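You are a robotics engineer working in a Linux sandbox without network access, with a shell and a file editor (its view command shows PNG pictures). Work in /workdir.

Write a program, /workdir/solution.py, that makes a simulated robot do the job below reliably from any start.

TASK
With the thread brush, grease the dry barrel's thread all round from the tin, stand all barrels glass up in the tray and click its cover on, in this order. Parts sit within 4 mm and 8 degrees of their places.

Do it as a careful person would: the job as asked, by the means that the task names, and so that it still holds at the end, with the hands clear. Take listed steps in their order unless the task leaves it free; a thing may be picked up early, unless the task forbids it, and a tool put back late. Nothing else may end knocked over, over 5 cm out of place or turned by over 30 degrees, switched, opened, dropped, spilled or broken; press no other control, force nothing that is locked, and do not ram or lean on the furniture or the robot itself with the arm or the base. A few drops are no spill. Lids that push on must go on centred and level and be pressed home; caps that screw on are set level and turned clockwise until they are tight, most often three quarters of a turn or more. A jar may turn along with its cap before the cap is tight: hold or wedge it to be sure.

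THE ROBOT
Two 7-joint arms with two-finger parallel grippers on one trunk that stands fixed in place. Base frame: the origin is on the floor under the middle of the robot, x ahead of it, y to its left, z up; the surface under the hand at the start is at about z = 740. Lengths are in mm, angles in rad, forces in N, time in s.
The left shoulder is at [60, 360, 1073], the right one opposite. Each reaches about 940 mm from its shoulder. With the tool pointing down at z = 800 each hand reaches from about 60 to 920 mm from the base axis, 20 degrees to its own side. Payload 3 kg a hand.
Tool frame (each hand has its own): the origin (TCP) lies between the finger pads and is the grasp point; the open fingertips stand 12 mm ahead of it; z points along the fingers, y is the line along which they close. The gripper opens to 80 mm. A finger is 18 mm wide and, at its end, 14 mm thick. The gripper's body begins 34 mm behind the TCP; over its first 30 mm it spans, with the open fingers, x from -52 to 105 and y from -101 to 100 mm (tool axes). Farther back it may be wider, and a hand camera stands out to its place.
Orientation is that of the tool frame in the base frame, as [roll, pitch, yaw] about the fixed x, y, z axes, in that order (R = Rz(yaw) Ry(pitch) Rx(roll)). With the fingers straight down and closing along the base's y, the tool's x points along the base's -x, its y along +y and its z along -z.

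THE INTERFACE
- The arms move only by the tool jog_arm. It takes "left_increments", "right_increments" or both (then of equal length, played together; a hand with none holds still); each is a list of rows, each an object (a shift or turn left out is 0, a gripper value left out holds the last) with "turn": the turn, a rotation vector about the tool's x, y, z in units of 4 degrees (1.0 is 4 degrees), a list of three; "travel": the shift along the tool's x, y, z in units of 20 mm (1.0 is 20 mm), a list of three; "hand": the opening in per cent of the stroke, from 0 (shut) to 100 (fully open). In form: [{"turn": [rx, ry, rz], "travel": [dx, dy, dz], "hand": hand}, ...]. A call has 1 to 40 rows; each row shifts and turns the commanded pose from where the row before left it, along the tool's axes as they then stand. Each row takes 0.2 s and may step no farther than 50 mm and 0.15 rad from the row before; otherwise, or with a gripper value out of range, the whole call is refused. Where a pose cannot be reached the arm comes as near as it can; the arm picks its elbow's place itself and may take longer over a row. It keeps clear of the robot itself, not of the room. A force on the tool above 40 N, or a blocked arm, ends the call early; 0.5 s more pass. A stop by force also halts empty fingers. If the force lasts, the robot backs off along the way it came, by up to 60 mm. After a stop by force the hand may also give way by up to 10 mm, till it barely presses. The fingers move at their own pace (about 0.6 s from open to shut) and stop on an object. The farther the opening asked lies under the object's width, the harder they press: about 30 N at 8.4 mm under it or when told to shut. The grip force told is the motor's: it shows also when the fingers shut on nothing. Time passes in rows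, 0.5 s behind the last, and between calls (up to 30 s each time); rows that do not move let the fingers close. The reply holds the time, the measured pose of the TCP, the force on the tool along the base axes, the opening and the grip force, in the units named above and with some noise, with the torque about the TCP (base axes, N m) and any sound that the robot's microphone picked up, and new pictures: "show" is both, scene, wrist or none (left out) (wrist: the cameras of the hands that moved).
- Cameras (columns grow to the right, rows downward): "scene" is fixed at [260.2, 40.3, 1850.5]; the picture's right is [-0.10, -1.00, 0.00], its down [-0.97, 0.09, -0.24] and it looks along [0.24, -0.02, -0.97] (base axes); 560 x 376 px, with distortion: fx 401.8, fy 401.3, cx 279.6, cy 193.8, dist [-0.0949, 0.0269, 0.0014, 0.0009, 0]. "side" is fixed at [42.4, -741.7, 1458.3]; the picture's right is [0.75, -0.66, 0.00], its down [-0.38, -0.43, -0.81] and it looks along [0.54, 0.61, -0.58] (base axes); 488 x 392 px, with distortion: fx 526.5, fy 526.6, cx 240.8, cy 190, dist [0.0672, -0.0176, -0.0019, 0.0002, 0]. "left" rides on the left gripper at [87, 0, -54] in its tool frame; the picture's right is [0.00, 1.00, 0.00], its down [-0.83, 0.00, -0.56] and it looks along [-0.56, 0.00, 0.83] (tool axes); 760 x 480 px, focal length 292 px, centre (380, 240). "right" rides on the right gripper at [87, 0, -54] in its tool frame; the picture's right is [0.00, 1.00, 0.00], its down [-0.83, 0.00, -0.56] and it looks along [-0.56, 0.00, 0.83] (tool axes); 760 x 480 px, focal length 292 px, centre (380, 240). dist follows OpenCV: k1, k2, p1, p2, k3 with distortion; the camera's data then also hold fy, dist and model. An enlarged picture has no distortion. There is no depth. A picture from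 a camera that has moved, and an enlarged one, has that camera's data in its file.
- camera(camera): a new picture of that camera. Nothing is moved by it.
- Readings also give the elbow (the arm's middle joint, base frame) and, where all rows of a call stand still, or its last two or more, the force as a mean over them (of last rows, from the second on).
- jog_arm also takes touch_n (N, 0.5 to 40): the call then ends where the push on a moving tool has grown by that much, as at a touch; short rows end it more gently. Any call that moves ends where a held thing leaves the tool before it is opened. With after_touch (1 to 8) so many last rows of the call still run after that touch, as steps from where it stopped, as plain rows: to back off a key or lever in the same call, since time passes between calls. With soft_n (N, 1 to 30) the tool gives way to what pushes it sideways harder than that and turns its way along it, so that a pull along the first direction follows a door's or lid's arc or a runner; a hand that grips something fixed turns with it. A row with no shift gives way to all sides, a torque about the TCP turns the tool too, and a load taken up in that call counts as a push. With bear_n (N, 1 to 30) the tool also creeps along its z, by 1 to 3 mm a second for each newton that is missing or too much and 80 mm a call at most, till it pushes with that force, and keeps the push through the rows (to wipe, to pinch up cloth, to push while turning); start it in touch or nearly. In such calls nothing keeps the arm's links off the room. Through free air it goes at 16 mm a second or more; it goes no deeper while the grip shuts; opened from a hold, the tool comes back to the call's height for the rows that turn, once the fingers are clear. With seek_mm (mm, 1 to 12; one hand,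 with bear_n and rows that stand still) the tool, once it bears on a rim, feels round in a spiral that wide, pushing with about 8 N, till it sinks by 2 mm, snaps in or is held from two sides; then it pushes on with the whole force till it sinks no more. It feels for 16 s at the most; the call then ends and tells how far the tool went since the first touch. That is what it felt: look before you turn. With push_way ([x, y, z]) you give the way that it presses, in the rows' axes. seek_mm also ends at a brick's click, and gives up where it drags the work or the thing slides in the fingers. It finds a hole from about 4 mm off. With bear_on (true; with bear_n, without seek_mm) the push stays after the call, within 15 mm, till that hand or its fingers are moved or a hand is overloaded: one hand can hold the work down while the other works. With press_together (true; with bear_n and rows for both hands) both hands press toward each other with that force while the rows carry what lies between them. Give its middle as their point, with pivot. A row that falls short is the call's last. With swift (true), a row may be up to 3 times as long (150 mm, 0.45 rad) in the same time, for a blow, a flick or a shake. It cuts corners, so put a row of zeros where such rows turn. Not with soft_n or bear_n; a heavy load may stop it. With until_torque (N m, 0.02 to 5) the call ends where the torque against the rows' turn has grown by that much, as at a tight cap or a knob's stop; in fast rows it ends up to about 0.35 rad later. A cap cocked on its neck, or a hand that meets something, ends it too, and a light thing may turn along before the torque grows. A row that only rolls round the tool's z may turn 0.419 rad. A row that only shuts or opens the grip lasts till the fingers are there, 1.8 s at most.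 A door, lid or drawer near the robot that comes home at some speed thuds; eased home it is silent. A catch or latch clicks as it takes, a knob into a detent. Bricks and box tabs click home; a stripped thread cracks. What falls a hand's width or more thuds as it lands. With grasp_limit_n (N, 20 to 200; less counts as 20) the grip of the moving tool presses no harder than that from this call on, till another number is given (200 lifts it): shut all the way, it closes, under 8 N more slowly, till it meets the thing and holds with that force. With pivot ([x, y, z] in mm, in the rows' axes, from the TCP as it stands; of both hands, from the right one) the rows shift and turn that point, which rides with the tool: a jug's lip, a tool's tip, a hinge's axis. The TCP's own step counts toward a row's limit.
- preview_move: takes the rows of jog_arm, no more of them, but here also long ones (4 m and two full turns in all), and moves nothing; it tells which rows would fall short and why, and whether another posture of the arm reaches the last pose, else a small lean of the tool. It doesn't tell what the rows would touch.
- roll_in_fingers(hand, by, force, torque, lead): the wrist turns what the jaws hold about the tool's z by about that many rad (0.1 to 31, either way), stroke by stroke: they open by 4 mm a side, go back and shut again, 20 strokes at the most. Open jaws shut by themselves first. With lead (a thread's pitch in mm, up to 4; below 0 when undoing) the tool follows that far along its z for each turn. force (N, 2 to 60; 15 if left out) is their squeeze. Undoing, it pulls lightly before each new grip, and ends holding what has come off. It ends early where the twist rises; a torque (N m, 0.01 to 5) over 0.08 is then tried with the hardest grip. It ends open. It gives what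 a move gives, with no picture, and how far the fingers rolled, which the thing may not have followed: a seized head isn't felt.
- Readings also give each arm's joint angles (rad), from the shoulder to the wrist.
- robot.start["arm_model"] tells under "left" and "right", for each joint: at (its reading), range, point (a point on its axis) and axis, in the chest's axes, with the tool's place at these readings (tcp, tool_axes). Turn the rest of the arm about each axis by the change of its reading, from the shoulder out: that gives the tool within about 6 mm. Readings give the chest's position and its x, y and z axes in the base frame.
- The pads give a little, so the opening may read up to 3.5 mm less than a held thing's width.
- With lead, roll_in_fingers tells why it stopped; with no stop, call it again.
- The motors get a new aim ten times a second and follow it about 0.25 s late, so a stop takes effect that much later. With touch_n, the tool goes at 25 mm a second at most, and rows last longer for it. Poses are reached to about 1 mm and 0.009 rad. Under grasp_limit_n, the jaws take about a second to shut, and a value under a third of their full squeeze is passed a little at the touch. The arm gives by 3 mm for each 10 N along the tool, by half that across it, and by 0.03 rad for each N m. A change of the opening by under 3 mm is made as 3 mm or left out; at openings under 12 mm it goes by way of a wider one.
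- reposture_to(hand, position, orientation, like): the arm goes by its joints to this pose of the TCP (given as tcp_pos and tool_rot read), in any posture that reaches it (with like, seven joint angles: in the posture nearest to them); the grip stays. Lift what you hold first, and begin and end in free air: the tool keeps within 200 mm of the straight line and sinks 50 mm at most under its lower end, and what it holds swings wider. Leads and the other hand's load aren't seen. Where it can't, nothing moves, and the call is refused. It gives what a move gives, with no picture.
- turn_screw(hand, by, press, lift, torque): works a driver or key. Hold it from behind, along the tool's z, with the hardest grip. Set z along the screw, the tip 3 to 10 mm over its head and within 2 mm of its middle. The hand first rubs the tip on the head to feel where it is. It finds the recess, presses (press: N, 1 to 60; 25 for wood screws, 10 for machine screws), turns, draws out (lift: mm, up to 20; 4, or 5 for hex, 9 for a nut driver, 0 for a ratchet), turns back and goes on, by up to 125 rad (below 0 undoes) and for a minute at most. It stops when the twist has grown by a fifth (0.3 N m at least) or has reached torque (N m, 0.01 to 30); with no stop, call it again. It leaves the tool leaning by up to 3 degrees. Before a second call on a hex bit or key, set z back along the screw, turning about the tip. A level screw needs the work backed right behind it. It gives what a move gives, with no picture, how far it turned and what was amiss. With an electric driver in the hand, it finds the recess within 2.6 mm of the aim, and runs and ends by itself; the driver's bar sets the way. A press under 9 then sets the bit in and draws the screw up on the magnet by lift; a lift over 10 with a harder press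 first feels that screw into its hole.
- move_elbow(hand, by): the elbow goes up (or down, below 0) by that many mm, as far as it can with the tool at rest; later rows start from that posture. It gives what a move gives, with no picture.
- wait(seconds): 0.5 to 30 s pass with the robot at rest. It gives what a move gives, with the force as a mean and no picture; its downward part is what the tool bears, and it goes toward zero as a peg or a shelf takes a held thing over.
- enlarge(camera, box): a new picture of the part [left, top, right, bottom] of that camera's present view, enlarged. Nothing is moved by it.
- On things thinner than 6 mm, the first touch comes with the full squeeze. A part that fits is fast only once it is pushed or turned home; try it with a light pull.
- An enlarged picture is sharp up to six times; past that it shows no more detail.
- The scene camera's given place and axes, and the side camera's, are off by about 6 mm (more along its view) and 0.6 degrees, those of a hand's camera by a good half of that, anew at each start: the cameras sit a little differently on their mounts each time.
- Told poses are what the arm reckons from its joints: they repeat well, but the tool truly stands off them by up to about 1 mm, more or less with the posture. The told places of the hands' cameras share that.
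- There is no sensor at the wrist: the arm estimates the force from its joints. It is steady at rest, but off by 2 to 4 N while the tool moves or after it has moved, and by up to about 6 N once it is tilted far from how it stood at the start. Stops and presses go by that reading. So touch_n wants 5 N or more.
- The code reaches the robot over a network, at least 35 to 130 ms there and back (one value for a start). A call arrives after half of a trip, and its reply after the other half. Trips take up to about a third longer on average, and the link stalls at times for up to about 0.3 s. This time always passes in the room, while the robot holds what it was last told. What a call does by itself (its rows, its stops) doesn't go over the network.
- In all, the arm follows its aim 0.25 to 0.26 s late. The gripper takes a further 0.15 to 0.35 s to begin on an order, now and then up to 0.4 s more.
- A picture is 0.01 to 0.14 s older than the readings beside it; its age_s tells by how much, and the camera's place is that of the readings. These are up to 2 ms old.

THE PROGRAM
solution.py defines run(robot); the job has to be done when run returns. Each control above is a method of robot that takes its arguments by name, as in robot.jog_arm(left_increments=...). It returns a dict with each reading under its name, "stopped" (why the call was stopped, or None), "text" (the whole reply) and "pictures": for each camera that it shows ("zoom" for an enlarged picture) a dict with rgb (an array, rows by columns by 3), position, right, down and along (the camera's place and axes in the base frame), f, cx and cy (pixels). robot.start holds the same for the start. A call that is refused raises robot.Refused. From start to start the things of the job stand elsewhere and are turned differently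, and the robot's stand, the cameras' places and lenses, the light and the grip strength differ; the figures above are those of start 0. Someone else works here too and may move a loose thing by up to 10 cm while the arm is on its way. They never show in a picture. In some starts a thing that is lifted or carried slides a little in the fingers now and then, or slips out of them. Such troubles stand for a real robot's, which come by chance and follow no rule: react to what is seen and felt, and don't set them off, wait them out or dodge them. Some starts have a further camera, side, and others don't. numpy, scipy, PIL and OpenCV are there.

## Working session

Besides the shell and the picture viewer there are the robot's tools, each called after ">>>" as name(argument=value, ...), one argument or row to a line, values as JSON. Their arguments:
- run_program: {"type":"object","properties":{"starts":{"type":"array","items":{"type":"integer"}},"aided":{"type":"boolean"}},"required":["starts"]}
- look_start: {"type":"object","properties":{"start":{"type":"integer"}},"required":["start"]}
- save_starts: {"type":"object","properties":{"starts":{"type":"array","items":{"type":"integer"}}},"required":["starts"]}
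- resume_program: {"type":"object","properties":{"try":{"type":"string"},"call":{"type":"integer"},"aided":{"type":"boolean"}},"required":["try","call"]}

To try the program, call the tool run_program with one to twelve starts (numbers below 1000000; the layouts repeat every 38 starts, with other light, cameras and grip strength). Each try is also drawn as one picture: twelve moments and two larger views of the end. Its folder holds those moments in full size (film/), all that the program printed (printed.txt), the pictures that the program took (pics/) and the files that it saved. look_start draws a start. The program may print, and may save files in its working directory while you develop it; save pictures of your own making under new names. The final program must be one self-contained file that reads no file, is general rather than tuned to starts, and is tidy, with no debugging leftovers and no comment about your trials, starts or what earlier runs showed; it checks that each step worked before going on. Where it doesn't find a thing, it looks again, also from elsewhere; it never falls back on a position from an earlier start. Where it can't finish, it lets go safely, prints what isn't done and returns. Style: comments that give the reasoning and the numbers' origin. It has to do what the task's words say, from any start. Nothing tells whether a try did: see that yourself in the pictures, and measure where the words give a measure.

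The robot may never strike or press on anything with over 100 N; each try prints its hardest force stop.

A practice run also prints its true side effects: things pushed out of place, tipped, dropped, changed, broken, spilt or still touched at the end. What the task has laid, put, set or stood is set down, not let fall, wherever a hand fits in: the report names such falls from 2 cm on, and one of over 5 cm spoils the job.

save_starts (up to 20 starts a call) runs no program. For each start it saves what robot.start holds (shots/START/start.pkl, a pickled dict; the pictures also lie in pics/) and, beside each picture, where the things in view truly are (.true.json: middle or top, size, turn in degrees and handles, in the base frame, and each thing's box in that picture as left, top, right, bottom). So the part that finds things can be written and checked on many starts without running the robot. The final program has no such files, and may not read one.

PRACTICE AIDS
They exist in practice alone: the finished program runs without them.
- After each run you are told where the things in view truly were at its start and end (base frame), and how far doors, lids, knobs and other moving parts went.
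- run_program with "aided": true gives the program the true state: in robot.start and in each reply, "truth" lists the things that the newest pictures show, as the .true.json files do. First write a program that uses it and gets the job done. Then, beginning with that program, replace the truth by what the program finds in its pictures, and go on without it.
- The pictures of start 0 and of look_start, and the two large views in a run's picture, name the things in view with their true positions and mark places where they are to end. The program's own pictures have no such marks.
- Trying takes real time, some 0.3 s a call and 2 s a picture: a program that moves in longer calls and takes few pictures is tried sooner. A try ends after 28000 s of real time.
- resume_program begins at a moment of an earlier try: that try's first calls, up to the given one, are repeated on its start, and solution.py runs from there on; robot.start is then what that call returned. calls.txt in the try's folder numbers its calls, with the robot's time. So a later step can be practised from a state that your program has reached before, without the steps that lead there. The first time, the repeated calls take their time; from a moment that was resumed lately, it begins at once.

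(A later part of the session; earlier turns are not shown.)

View /workdir/view/a.png

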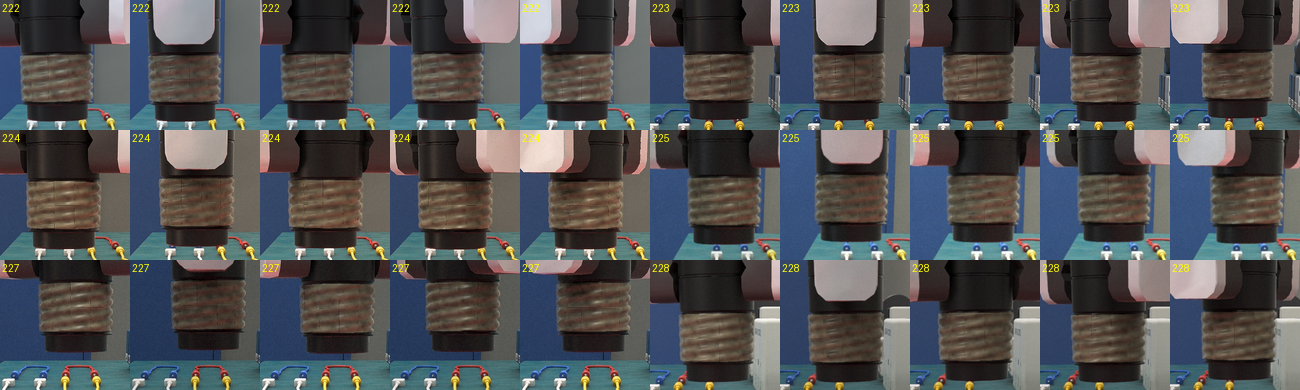

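View /workdir/view/b.png

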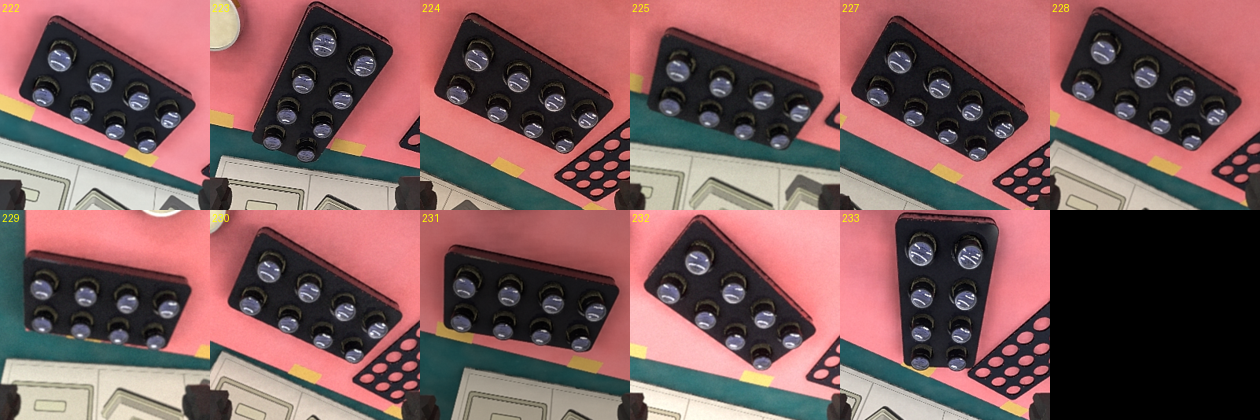

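```bash
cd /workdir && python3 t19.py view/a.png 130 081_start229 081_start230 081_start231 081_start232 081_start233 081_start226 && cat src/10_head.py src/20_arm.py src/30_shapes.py
```

```text
"""Grease the dry barrel's thread, stand all eight barrels in the tray and click its cover on.

1. Both hand cameras survey the bench. Things are found by colour, then placed by fitting their
   outlines; the same pictures show how the cameras sit on their mounts.
2. The left hand holds the dry barrel by its collar and rolls it past the brush, which the right
   hand dips in the tin before each stroke. Close pictures then check the coat all round.
3. Each barrel is lowered into a pocket by touch. One that lies, or is awkward to reach, is first
   stood on the mat.
4. The cover is laid on by touch and pressed till it clicks.

Every step checks its result. If it fails, the hands are emptied, the bench is surveyed anew and
the job goes on from what is seen there. Lengths are in mm, angles in rad and forces in N.
"""
from collections import namedtuple
from contextlib import suppress
from functools import lru_cache
from itertools import product

import cv2
import numpy as np
from scipy.ndimage import map_coordinates
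from scipy.optimize import least_squares, minimize
from scipy.spatial.transform import Rotation

UP = np.array([0.0, 0.0, 1.0])


class Trouble(Exception):
    """A step did not work; whoever catches this looks again and retries."""


def unit(v):
    v = np.asarray(v, float)
    return v / (np.linalg.norm(v, axis=-1, keepdims=True) + 1e-12)


def heading(angle):
    return np.array([np.cos(angle), np.sin(angle), 0.0])


def wrap(angle, period=2 * np.pi):
    return (angle + period / 2) % period - period / 2


def apart(a, b):
    """Distance in the plane of the bench."""
    return np.linalg.norm(np.asarray(a)[..., :2] - np.asarray(b)[..., :2], axis=-1)

# --------------------------------------------------------------------------
# The arms
# --------------------------------------------------------------------------
# A pose is (x, y, z, yaw, lean, side). With all angles 0 the fingers point down and the camera
# is on the robot's side. Yaw gives the heading, the way that the camera looks; lean tips the
# fingers toward the heading. Yaw is never wrapped, since the wrist cannot turn for ever.
FINGERS_DOWN = np.diag([-1.0, 1.0, -1.0])
# The hand camera in the tool frame, and its focal length and picture size, from the robot's description.
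CAMERA_AT = np.array([87.0, 0.0, -54.0])
CAMERA_AXES = np.array([[0, 1, 0], [-0.8272, 0, -0.5619], [-0.5619, 0, 0.8272]]).T
CAMERA_F, CAMERA_SIZE = 292.0, np.array([760, 480])


def pose(place, yaw=0.0, lean=0.0):
    """One pose, or one for each of many yaws."""
    return np.stack(np.broadcast_arrays(*place[:3], yaw, lean, 0.0), -1).astype(float)


def axes(q):
    """The tool's axes (as columns) of one pose or of many."""
    return Rotation.from_euler('ZYX', q[..., 3:] * [1, -1, 1]).as_matrix() @ FINGERS_DOWN


def to_room(q, points):
    return points @ np.swapaxes(axes(q), -1, -2) + q[..., None, :3]


def to_tool(q, points):
    return (points - q[:3]) @ axes(q)


def moved(q, shift):
    return q + np.concatenate([shift, np.zeros_like(shift)], -1)


def at_height(q, z):
    return moved(q, (z - q[..., 2:3]) * UP)


def pose_for(place, in_tool, yaw, lean):
    """The pose that brings a point riding with the tool to the given place."""
    q = pose(place, yaw, lean)
    return moved(q, -axes(q) @ in_tool)


def path_through(poses, step, turn):
    """Poses after the first along straight legs, no farther apart than step mm and turn rad."""
    path = []
    for a, b in zip(poses, poses[1:]):
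        n = int(np.ceil(max(np.linalg.norm((b - a)[:3]) / step, np.abs((b - a)[3:]).sum() / turn, 1e-6)))
        path += [a + (b - a) * (i + 1) / n for i in range(n)]
    return path


class Arm:
    """One arm with its hand and camera. q is its pose; load is what it holds, or None."""

    def __init__(self, robot, name):
        self.robot, self.name, self.sign = robot, name, 1 if name == 'left' else -1
        self.shoulder = np.array([60.0, 360.0 * self.sign, 1073.0])
        self.park_pose = pose((380, 480 * self.sign, 1020))  # beside the mat, out of the other arm's way
        self.mount_error = np.zeros(6)  # of the camera: a shift in mm and a turn in degrees
        self.load = None
        self.missed = []  # poses that it failed to get to
        self.reply = robot.start
        self.q = np.zeros(6)
        self.q = self.measured()

    def reading(self, what):
        return np.array(self.reply[f'{self.name}_{what}'], float)

    def measured(self, among=None):
        """The measured pose, its yaw counted like that of the nearest pose among those given."""
        turn = Rotation.from_euler('xyz', self.reading('tool_rot')).as_matrix() @ FINGERS_DOWN
        q = np.r_[self.reading('tcp_pos'), Rotation.from_matrix(turn).as_euler('ZYX') * [1, -1, 1]]
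        near = min(among or [self.q], key=lambda p: np.linalg.norm(p[:3] - q[:3]) + 50 * abs(wrap(p[3] - q[3])))
        q[3] = near[3] + wrap(q[3] - near[3])
        return q

    def width(self):
        return float(self.reading('gripper_width'))

    def clicked(self):
        return any('heard' in line and ('snap' in line or 'click' in line) for line in self.reply['text'].splitlines())

    def bearing(self, place):
        d = np.asarray(place)[..., :2] - self.shoulder[:2]
        return np.arctan2(d[..., 1], d[..., 0])

    def yaws(self, place):
        """Headings that the wrist can take over this place; its range is lopsided."""
        return self.bearing(place) - self.sign * np.arange(-1.8, 3.45, 0.13)

    def ease(self, qs):
        """How far inside the arm's range each pose lies: below 0 is out of it, 1 is comfortable.

        Link lengths and joint ranges are those of robot.start['arm_model']. The elbow is taken as straight
        above the line from shoulder to wrist; the arm picks its own, so preview_move has the last word."""
        qs = np.atleast_2d(qs)
        tool = axes(qs)
        z = tool[..., 2]
        flange = qs[:, :3] - 207 * z
        forearm = unit(flange - self.shoulder)
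        for _ in range(4):
            out = unit(forearm - z * np.sum(forearm * z, 1, keepdims=True))
            line = flange - 88 * out - self.shoulder
            span = np.linalg.norm(line, axis=1)
            cosine = (span ** 2 + 392.8 ** 2 - 326.6 ** 2) / (2 * span * 392.8)
            dip = (np.arccos(np.clip(cosine, -1, 1)) + 0.212)[:, None]
            line = unit(line)
            forearm = line * np.cos(dip) - unit(UP - line * line[:, 2:]) * np.sin(dip)
        bend = np.arctan2(np.sum(forearm * out, 1), np.sum(forearm * z, 1))
        roll = np.arctan2(np.sum(out * tool[..., 1], 1), -np.sum(out * tool[..., 0], 1))
        nominal = self.bearing(qs) - qs[:, 3]
        roll = self.sign * (nominal + wrap(roll - nominal))
        # The limits: full stretch (719 mm) less a margin, a wrist so straight that it would flip over,
        # both ends of the last joint, and a folded elbow.
        return np.min([(711 - span) / 25, (bend - 0.25) / 0.25, (3.5 - roll) / 0.4, (roll + 1.93) / 0.4,
                       (span - 250) / 50, np.ones(len(qs))], axis=0)

    def rows(self, path):
        """The path in jog_arm's units of 20 mm and 4 degrees."""
        rows = []
        for a, b in zip([self.q] + path, path):
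            turn = Rotation.from_matrix(axes(a).T @ axes(b)).as_rotvec()
            rows.append({'travel': (to_tool(a, b[:3]) / 20).tolist(), 'turn': (np.degrees(turn) / 4).tolist()})
        return rows

    def can_follow(self, *poses):
        rows = self.rows(path_through([self.q, *poses], 250, 0.7))
        try:
            return 'every row is in reach' in self.robot.preview_move(**{self.name + '_increments': rows})['text']
        except self.robot.Refused:
            return False

    def go(self, *poses, opening=None, step=40, turn=0.14, rest=1, **options):
        """Move through the poses, then stand still for some rows; returns whether the tool got there.

        Rows count from the commanded pose, which is not told: self.q is its estimate. The measured
        pose strays from it by 0.5 mm and 0.005 rad, so it only partly corrects the estimate."""
        path = path_through([self.q, *poses], step, turn)
        path += [path[-1] if path else self.q] * rest
        while path:
            part, path = path[:40], path[40:]
            rows = self.rows(part)
            if opening is not None:
                rows[0]['hand'] = opening / 0.8  # from mm to per cent of 80 mm
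            self.reply = self.robot.jog_arm(**{self.name + '_increments': rows}, **options)
            if self.reply['stopped'] or 'out of reach' in self.reply['text']:
                self.q = self.measured([self.q] + part)
                if not self.reply['stopped']:
                    self.missed += poses[-1:]
                return False
            self.q = part[-1] + (self.measured(part[-1:]) - part[-1]) * np.repeat([0.7, 0.4], 3)
        return True

    def move(self, *poses, **options):
        if not self.go(*poses, **options):
            raise Trouble(f"the {self.name} arm did not get there ({self.reply['stopped'] or 'out of reach'})")

    def raise_elbow(self):
        """The elbow swivels of itself over many moves, and may end up in the other arm's way."""
        with suppress(self.robot.Refused):
            for _ in range(3):
                height = self.reading('elbow')[2]
                if height < self.shoulder[2] + 292:  # the upper arm is 327 mm long
                    self.reply = self.robot.move_elbow(hand=self.name, by=150)
                if self.reading('elbow')[2] < height + 3:
                    break

    def unwind(self):
        """Round trips wind joints 1 and 3 against each other till the shoulder flips, which turns the elbow
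        toward the other arm. Go by the joints to the same pose, fingers down; this may dip the tool by 50 mm."""
        j = self.reading('joint angles')
        if abs(j[2]) > 0.25:  # the arm leaves up to 0.15 itself
            like = [j[0] + j[2], j[1] * np.cos(j[2]), 0.0, j[3], 0.0, j[5], j[6] + j[4]]
            with suppress(self.robot.Refused):
                self.reply = self.robot.reposture_to(
                    hand=self.name, position=self.q[:3].tolist(), like=[float(angle) for angle in like],
                    orientation=Rotation.from_matrix(axes(self.q)).as_euler('xyz').tolist())
                self.q = self.measured()
        self.raise_elbow()

    def seek(self, force, radius):
        """Press straight down and feel round in a spiral till the load sinks into its place."""
        self.go(rest=5, bear_n=force, seek_mm=radius, push_way=(-UP @ axes(self.q)).tolist())
        self.q = self.measured()

    def look(self):
        return View(self.robot.camera(camera=self.name)['pictures'][self.name], self)

    def look_closely(self, place, size):
        """An enlarged picture of so many mm round a place."""
        d = (to_tool(self.q, place) - CAMERA_AT) @ CAMERA_AXES
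        corners = CAMERA_SIZE / 2 + CAMERA_F * (d[:2] + [[-size / 2], [size / 2]]) / d[2]
        box = corners.clip(0, CAMERA_SIZE).round().astype(int).ravel().tolist()
        return View(self.robot.enlarge(camera=self.name, box=box)['pictures']['zoom'], self)

# --------------------------------------------------------------------------
# Shapes (mm), as measured in close pictures of the parts and of the hand
# --------------------------------------------------------------------------
BENCH = 740.0  # from the robot's description
MAT = BENCH + 12  # the top of the work mat


def ring(radius, z, n=24):
    a = np.arange(n) * 2 * np.pi / n
    return np.stack([radius * np.cos(a), radius * np.sin(a), np.full(n, float(z))], 1)


def rounded(length, width, radius, z):
    """Outline of a rectangle with round corners."""
    a = (np.linspace(0, np.pi / 2, 5) + np.arange(4)[:, None] * np.pi / 2).ravel()
    x = np.repeat([1, -1, -1, 1], 5) * (length / 2 - radius) + radius * np.cos(a)
    y = np.repeat([1, 1, -1, -1], 5) * (width / 2 - radius) + radius * np.sin(a)
    return np.stack([x, y, np.full(20, float(z))], 1)


def lattice(xs, ys, zs):
    return np.stack(np.meshgrid(xs, ys, zs, indexing='ij'), -1).reshape(-1, 3).astype(float)


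def placed(points, place, yaw=0.0):
    """Points given in a thing's own frame, for one place and yaw or for many."""
    c, s = np.cos(yaw)[..., None], np.sin(yaw)[..., None]
    x, y, z = points.T
    return np.stack([c * x - s * y, s * x + c * y, z + 0 * c], -1) + np.asarray(place)[..., None, :3]


# A barrel: foot 0-5, thread 5-20, plain collar 20-36, glass on top; given about its middle.
BARREL_RADIUS, BARREL_HEIGHT = 12.0, 36.0
BARREL = np.vstack([ring(10, -18), ring(12, -13), ring(12, 18)])
# Flat things are given about the middle of their underside. The cover's outline leaves out its clear
# ridge, 22 mm wide and 16 mm high, by which it is held.
TRAY = np.vstack([rounded(187.6, 98.4, 9.5, 0), rounded(187.6, 98.4, 9.5, 2), rounded(185.6, 95.7, 8.5, 21)])
TRAY_HEIGHT, POCKET_FLOOR = 22.0, 4.0
POCKETS = lattice([-67.5, -22.5, 22.5, 67.5], [-22.5, 22.5], [POCKET_FLOOR])
COVER = np.vstack([rounded(195.5, 105.2, 8.5, 0), rounded(191.3, 101.5, 8.5, 9.3), rounded(173.5, 83.3, 8, 29.4)])
COVER_HOME = 15.5  # of its rim over the tray's underside once it has clicked on
TIN = ring(30, 20, 32)
GREASE_LEVEL = 17.5
BRUSH_HALF = 105.0
BRUSH = np.vstack([ring(4.5, -BRUSH_HALF, 8), ring(4.5, BRUSH_HALF, 8)])
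TUFT, RED, WHITE = ('yellow', 0, 19), ('red', 61, 118), ('pale', 118, 200)  # from and to how far behind the tip
# The base and the two posts of the brush's rest, each with its place along the brush.
REST = [(lattice([-half, half], [-15, 15], [top]), along)
        for half, top, along in ((67, 4, -3), (6, 27, -60), (6, 27, 53))]


def hand_pieces(opening):
    """The hand as convex pieces in the tool frame: four for the fingers, then body, plug, camera and wrist."""
    pieces = []
    for side in (-1, 1):
        inner = side * opening / 2
        pieces.append(lattice([-9, 9], [inner, inner + side * 14], [-6, 12]))
        pieces.append(np.vstack([lattice([-9, 9], [inner, inner + side * 15], [-6]),
                                 lattice([-11, 11], [inner, inner + side * 26], [-20, -36])]))
    return pieces + [lattice([-21, 21], [-101, 101], [-34, -100]), lattice([-52, -21], [-18, 18], [-46, -82]),
                     np.array([[x, y, z] for x, z in ((92, -49), (105, -68), (85, -83), (71, -63), (21, -70))
                               for y in (-14.0, 14.0)]),
                     np.vstack([ring(46, -105, 8), ring(60, -260, 8)])]


@lru_cache(None)
def hand_points(opening):
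    """Points all over the hand, closest together on its small pieces."""
    share = np.linspace(0, 1, 25)[:, None, None, None]
    points = []
    for piece in hand_pieces(opening):
        between = (piece * share + piece[:, None] * (1 - share)).reshape(-1, 3)
        spacing = np.ptp(piece, axis=0).min() / 2.5
        points += [piece, between[np.unique(np.round(between / spacing), axis=0, return_index=True)[1]]]
    return np.vstack(points)


def tip_depth(lean):
    """How far the lowest corner of the fingertips lies under the TCP."""
    return 12 * np.cos(lean) + 9 * abs(np.sin(lean))
```

```bash
cd /workdir && cat src/60_scene.py
```

```text
# --------------------------------------------------------------------------
# What is where, and which hand takes it how
# --------------------------------------------------------------------------
# Things are carried low: at HOVER a held barrel's foot is 15 mm over the tallest thing, a seated barrel.
HOVER = MAT + 90
TIPS_OVER_FOOT = 23.0  # keeps the fingers 3 mm above the thread and 5 mm above the tray
WIDE, NARROW = 37, 32  # openings round a barrel; the narrow one fits between pockets 45 mm apart
SLIM = 17  # the opening round the brush
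PAD = np.array([0.0, 0.0, 4.0])  # the middle of the finger pads
NO_WAY = 100.0  # the cost of a pose that is out of reach or would hit something

# What a hand holds: its outline in the tool frame, the pose that puts it back, the opening that it gives.
Load = namedtuple('Load', 'thing points back_to width')
# A hand takes a thing in one pose and puts it down in another; result is the thing as it then lies.
Plan = namedtuple('Plan', 'cost arm take put result')


def yaws_along(axis, half_turns):
    """The yaws that head along the axis, or with one half turn against it."""
    return np.arctan2(axis[1], axis[0]) + np.pi * np.arange(half_turns - 2, 3, 2)


class Scene:
    """All that a survey shows. previous is the scene of the survey before it, if there was one."""

    def __init__(self, views, arms, previous):
        self.mat = find_mat(views)
        self.tray = self.mat and next(tray_places(views, self.mat), None)
        if self.tray is None:
            raise Trouble('the tray is not to be seen')
        for arm in arms:
            calibrate(arm, views, [self.tray])
        self.tray.refine(views)
        self.mat = find_mat(views)
        self.filled = glass_in_pockets(views, self.tray) > 0.4
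        self.hide_seated(views)
        taken = (self.tray.distance(GRID) < 8) | (self.mat.distance(GRID) > 150)
        taken |= Backdrop(views, self.mat, [self.tray]).distance(GRID) < 4
        taken |= GRID[..., 0] < self.mat.points()[:, 0].min() - 35  # the bench's front edge
        self.barrels = find_barrels(views, self.mat, taken, np.sum(~self.filled))
        for arm in arms:
            calibrate(arm, views, [self.tray] + [barrel for barrel in self.barrels if barrel.upright])
        if not self.tray.refine(views):
            raise Trouble('the tray is not to be seen')
        for barrel in self.barrels:
            barrel.refine(views)
        self.missing = np.sum(~self.filled) - len(self.barrels)
        self.stray = find_stray(views, self.tray, self.filled) if self.missing else None
        self.tin = first_confirmed(tin_places(views, self.mat), views)
        covers = list(cover_places(views, self.mat))
        self.cover = first_confirmed(covers, views) or next(iter(covers), None)
        self.brush = find_brush(views)
        # What is hidden just now stays an obstacle where it was last seen; it is looked at again before use.
        for name in ('tin', 'cover', 'brush'):
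            setattr(self, name, getattr(self, name) or previous and getattr(previous, name))
            if getattr(self, name) is None:
                raise Trouble(f'the {name} is not to be seen')
        home = self.brush_home = previous.brush_home if previous else self.brush
        self.rest = [Thing(shape, (*home.at(along)[:2], MAT), home.yaw) for shape, along in REST]
        self.backdrop = Backdrop(views, self.mat, [self.tray, self.cover])
        # For each cell, how far the mat round it is bare.
        bare = np.nan_to_num(np.fmax.reduce(from_above(views, 'mat', MAT))) > 0.7
        self.bare = cv2.distanceTransform(bare.astype(np.uint8), cv2.DIST_L2, 5) * CELL

    def seated(self, pocket):
        return Barrel(self.tray.at(POCKETS[pocket])[0] + UP * BARREL_HEIGHT / 2, UP)

    def hide_seated(self, views):
        """Seated barrels stick out over the tray's outline and would draw its fit after them."""
        for view in views:
            for pocket in np.flatnonzero(self.filled):
                view.paint(view.hidden, self.seated(pocket).points(), 2.5)
        return views

    def brush_is_home(self):
        return np.linalg.norm(self.brush.ends - self.brush_home.ends, axis=1).max() < 12

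    def things(self):
        seated = [self.seated(pocket) for pocket in np.flatnonzero(self.filled)]
        return [self.tray, self.tin, self.cover, self.brush, *self.rest, *self.barrels, *seated]

    def gaps(self, points, leave_out=()):
        """For each obstacle, its distance from each set of points. Heights are known best, so count double."""
        gaps = [self.backdrop.distance(points).min(-1)]
        heights = points[..., 2].min(0)
        low = points[:, heights < max(HOVER - 25, heights.min() + 1)]
        gaps.append(2 * np.minimum(self.mat.distance(low), low[..., 2] - BENCH).min(-1))
        return np.array(gaps + [thing.distance(low).min(-1) for thing in self.things()
                                if thing not in leave_out and apart(points[:, 0], thing.place).min() < 260])

    def cost(self, arm, qs, opening, leave_out=()):
        """Near 0 for poses with room all round and well within reach; about 1 for 3 mm of room.

        Under 1.5 mm of room, the error of the survey and of the arm together, a pose is ruled out."""
        ease = np.minimum(arm.ease(qs), arm.ease(at_height(qs, HOVER)))
        cost = np.full(len(qs), NO_WAY)
        fair = ease > -0.6
        if fair.any():
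            gaps = self.gaps(to_room(qs[fair], hand_points(opening)), leave_out)
            cost[fair] = np.exp(-3 * ease[fair]) + 4 * np.exp(-gaps.clip(0) / 2.5).sum(0) + NO_WAY * (gaps.min(0) < 1.5)
        for missed in arm.missed:
            cost += 3 * (apart(qs, missed) < 15) * (np.abs(qs[:, 3] - missed[3]) < 0.4)
        return cost + 0.5 * np.abs(qs[:, 4]) + 0.04 * np.abs(qs[:, 3] - arm.bearing(qs) + 0.5 * arm.sign)

    def route(self, arm, start, goal, load=None):
        """The way between two raised poses: straight if that is easy, else drawn in to turn."""
        def drawn_in(q, radius):
            out = q[:2] - arm.shoulder[:2]
            return pose((*(arm.shoulder[:2] + out * min(1, radius / np.linalg.norm(out))), q[2]), q[3])

        def merit(way):
            qs = np.array(path_through([start, *way], 40, 0.2))
            points = hand_points(WIDE) if load is None else np.vstack([hand_points(WIDE), load.points])
            return min(arm.ease(qs).min(), self.backdrop.distance(to_room(qs, points)).min() / 25, 0.5)
        ways = [[goal]] + [[drawn_in(start, r), drawn_in(goal, r), goal] for r in (740, 660, 580, 500)]
        merits = [merit(way) - 0.02 * i for i, way in enumerate(ways)]
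        return ways[int(np.argmax(merits))]

    def viewpoints(self, arm, thing):
        """Three poses that show all of a tray-sized thing, from sides as different as reach allows."""
        qs = np.vstack([pose_for(thing.place, [-back, 0, 190], arm.yaws(thing.place), 0) for back in (50, 100, 150)])
        cost = self.cost(arm, qs, 80) + apart(qs, thing.place) / 100
        off = qs[:, 3] - arm.bearing(thing.place)
        return [qs[np.argmin(cost + 3 * np.abs(off - side))] for side in (-1.5, 0, 1.5)]

    def spots(self, leave_out, count=8):
        """Bare places on the mat to set a barrel down, roomy ones that both hands reach first."""
        places = GRID[::5, ::5][self.bare[::5, ::5] > 24] + MAT * UP
        room = np.min([thing.distance(places) for thing in self.things() if thing is not leave_out], 0)
        merit = np.minimum(room, 70) - apart(places, (580, 0)) / 6 - 1000 * (room < 30)
        spots = []
        while len(spots) < count and len(merit) and merit.max() > -500:
            spots.append(places[merit.argmax()])
            merit[apart(places, spots[-1]) < 45] = -1000
        return spots

    def work_place(self):
        """Where the left hand holds the barrel for brushing: in easy reach of both arms, a hand's width
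        clear of the right one at brush and tin, and over bare mat, where a barrel that slips does no harm."""
        nearest = np.array([540, max(60, self.brush_home.place[1] + 230, self.tin.place[1] + 250), MAT + 108])
        off = GRID - nearest
        merit = np.minimum(self.bare, 40) - apart(GRID, nearest) / 10
        merit[(np.abs(off[..., 0]) > 100) | (off[..., 1] < 0) | (off[..., 1] > 150)] = -NO_WAY
        return GRID.reshape(-1, 3)[merit.argmax()] + nearest[2] * UP

    def opening(self, rod):
        return SLIM if rod is self.brush else NARROW if rod is self.stray else WIDE

    def grips(self, arm, rod, leans):
        """For each lean and place of grip, the best pose to take a barrel or the brush, as (cost, pose)."""
        if abs(rod.axis[2]) > 0.9:
            ways = [(arm.yaws(rod.place), rod.place, TIPS_OVER_FOOT - BARREL_HEIGHT / 2, 0)]
        else:  # the fingertips go 9.5 mm past the axis, or as far as the ground lets them
            places = rod.at(rod.grips)
            depths = np.maximum(-9.5, ground_under(self.mat, places) + 1.5 - places[:, 2])
            ways = [(yaws_along(rod.axis, k), places[rank], depths[rank], 0.6 * rank)
                    for k in (0, 1) for rank in range(len(places))]
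        for lean in leans:
            for yaws, place, tips, extra in ways:
                qs = at_height(pose_for(place, PAD, yaws, lean), place[2] + tips + tip_depth(lean))
                cost = self.cost(arm, qs, self.opening(rod), [rod])
                if cost.min() < NO_WAY:
                    yield cost.min() + extra, qs[cost.argmin()]

    def deliveries(self, arm, rod, take, results, cost=0.0):
        """Plans to leave a rod, so taken, as one of the results, given as (rod, extra cost)."""
        middle, axis = to_tool(take, rod.place), rod.axis @ axes(take)
        standing = np.arctan2(-axis[0], -axis[2])  # the lean that makes it upright
        for result, extra in results:
            if result.upright:
                yaws, lean = arm.yaws(result.place), standing
            else:
                yaws, lean = yaws_along(result.axis, int(standing < 0)), standing - np.copysign(np.pi / 2, standing)
            if abs(lean) < 1.15:  # any flatter, the hand's body would be on the mat
                qs = pose_for(result.place, middle, yaws, lean)
                there = self.cost(arm, qs, NARROW, [rod])
                if there.min() < NO_WAY:
                    yield Plan(cost + there.min() + extra, arm, take, qs[there.argmin()], result)

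    def carries(self, arms, rod, results, step):
        """Such plans for both hands, leaning in steps of so many degrees."""
        return [plan for arm in arms for cost, take in self.grips(arm, rod, np.radians(np.arange(-50, 50, step)))
                for plan in self.deliveries(arm, rod, take, results, cost)]

    def stands(self, barrel):
        """Standing results on the mat; they cost more than a pocket, since the barrel must be taken again."""
        return [(Barrel(spot + UP * BARREL_HEIGHT / 2, UP), 3 + 0.1 * i) for i, spot in enumerate(self.spots(barrel))]

    def pockets(self, arms):
        """The empty pockets as results: far ones first, and last those that overhang the mat."""
        empty = [self.seated(pocket) for pocket in np.flatnonzero(~self.filled)]
        if self.tray.place[2] == MAT:
            empty = [b for b in empty if self.mat.distance(b.place * [1, 1, 0]) < 0] or empty
        far = np.array([min(apart(b.place, arm.shoulder) for arm in arms) for b in empty])
        return list(zip(empty, (far.max() - far) / 100))

    def layings(self, arms, barrel):
        """Lying results from which it is easy to stand the barrel up; 1.5 mm high, for the fingertips' sake."""
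        lying = [Barrel(spot + UP * (BARREL_RADIUS + 1.5), heading(angle))
                 for spot in self.spots(barrel) for angle in np.arange(8) * np.pi / 4]
        results = [(laid, 5 + self.standing_cost(arms, laid)) for laid in lying]
        return sorted(results, key=lambda result: result[1])[:6]

    def stagings(self, arms, barrel):
        """Plans that make the barrel handier: stand it near the middle, or else lay it so that this can be done."""
        plans = self.carries(arms, barrel, self.stands(barrel), 5)
        if not barrel.upright and min([NO_WAY] + [plan.cost for plan in plans]) > 9:
            plans += self.carries(arms, barrel, self.layings(arms, barrel), 5)
        return plans

    def standing_cost(self, arms, barrel):
        """To stand a barrel up the hand turns by 90 degrees, so it must take it leaning toward the foot."""
        return min([NO_WAY] + [cost for arm in arms for cost, take in self.grips(arm, barrel, (0.52, -0.87))
                               if axes(take)[:, 2] @ barrel.axis < 0])

    def seatings(self, arms, barrel):
        return self.carries(arms, barrel, self.pockets(arms), 10) if barrel.upright else []

    def cover_plans(self, arm):
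        """Plans to take the cover across its ridge, as near the middle as reach allows, and set it on the tray."""
        half_turns, home = np.pi * np.arange(-2, 3), self.tray.place + COVER_HOME * UP
        for lean, off in product(np.radians(np.arange(-40, 40, 5)), (0, -10, 10, -20, 20)):
            takes = pose_for(self.cover.at([off, 0, 0])[0], PAD, self.cover.yaw + half_turns, lean)
            takes = at_height(takes, self.cover.place[2] + COVER[:, 2].max() + 2 + tip_depth(lean))
            for cost, take in zip(self.cost(arm, takes, WIDE, [self.cover]), takes):
                if cost < NO_WAY:
                    puts = pose_for(home, to_tool(take, self.cover.place), self.tray.yaw + half_turns, lean)
                    there = self.cost(arm, puts, WIDE, self.things())
                    if there.min() < NO_WAY:
                        cost += there.min() + abs(off) / 10 + abs(lean)
                        yield Plan(cost, arm, take, puts[there.argmin()], None)
```

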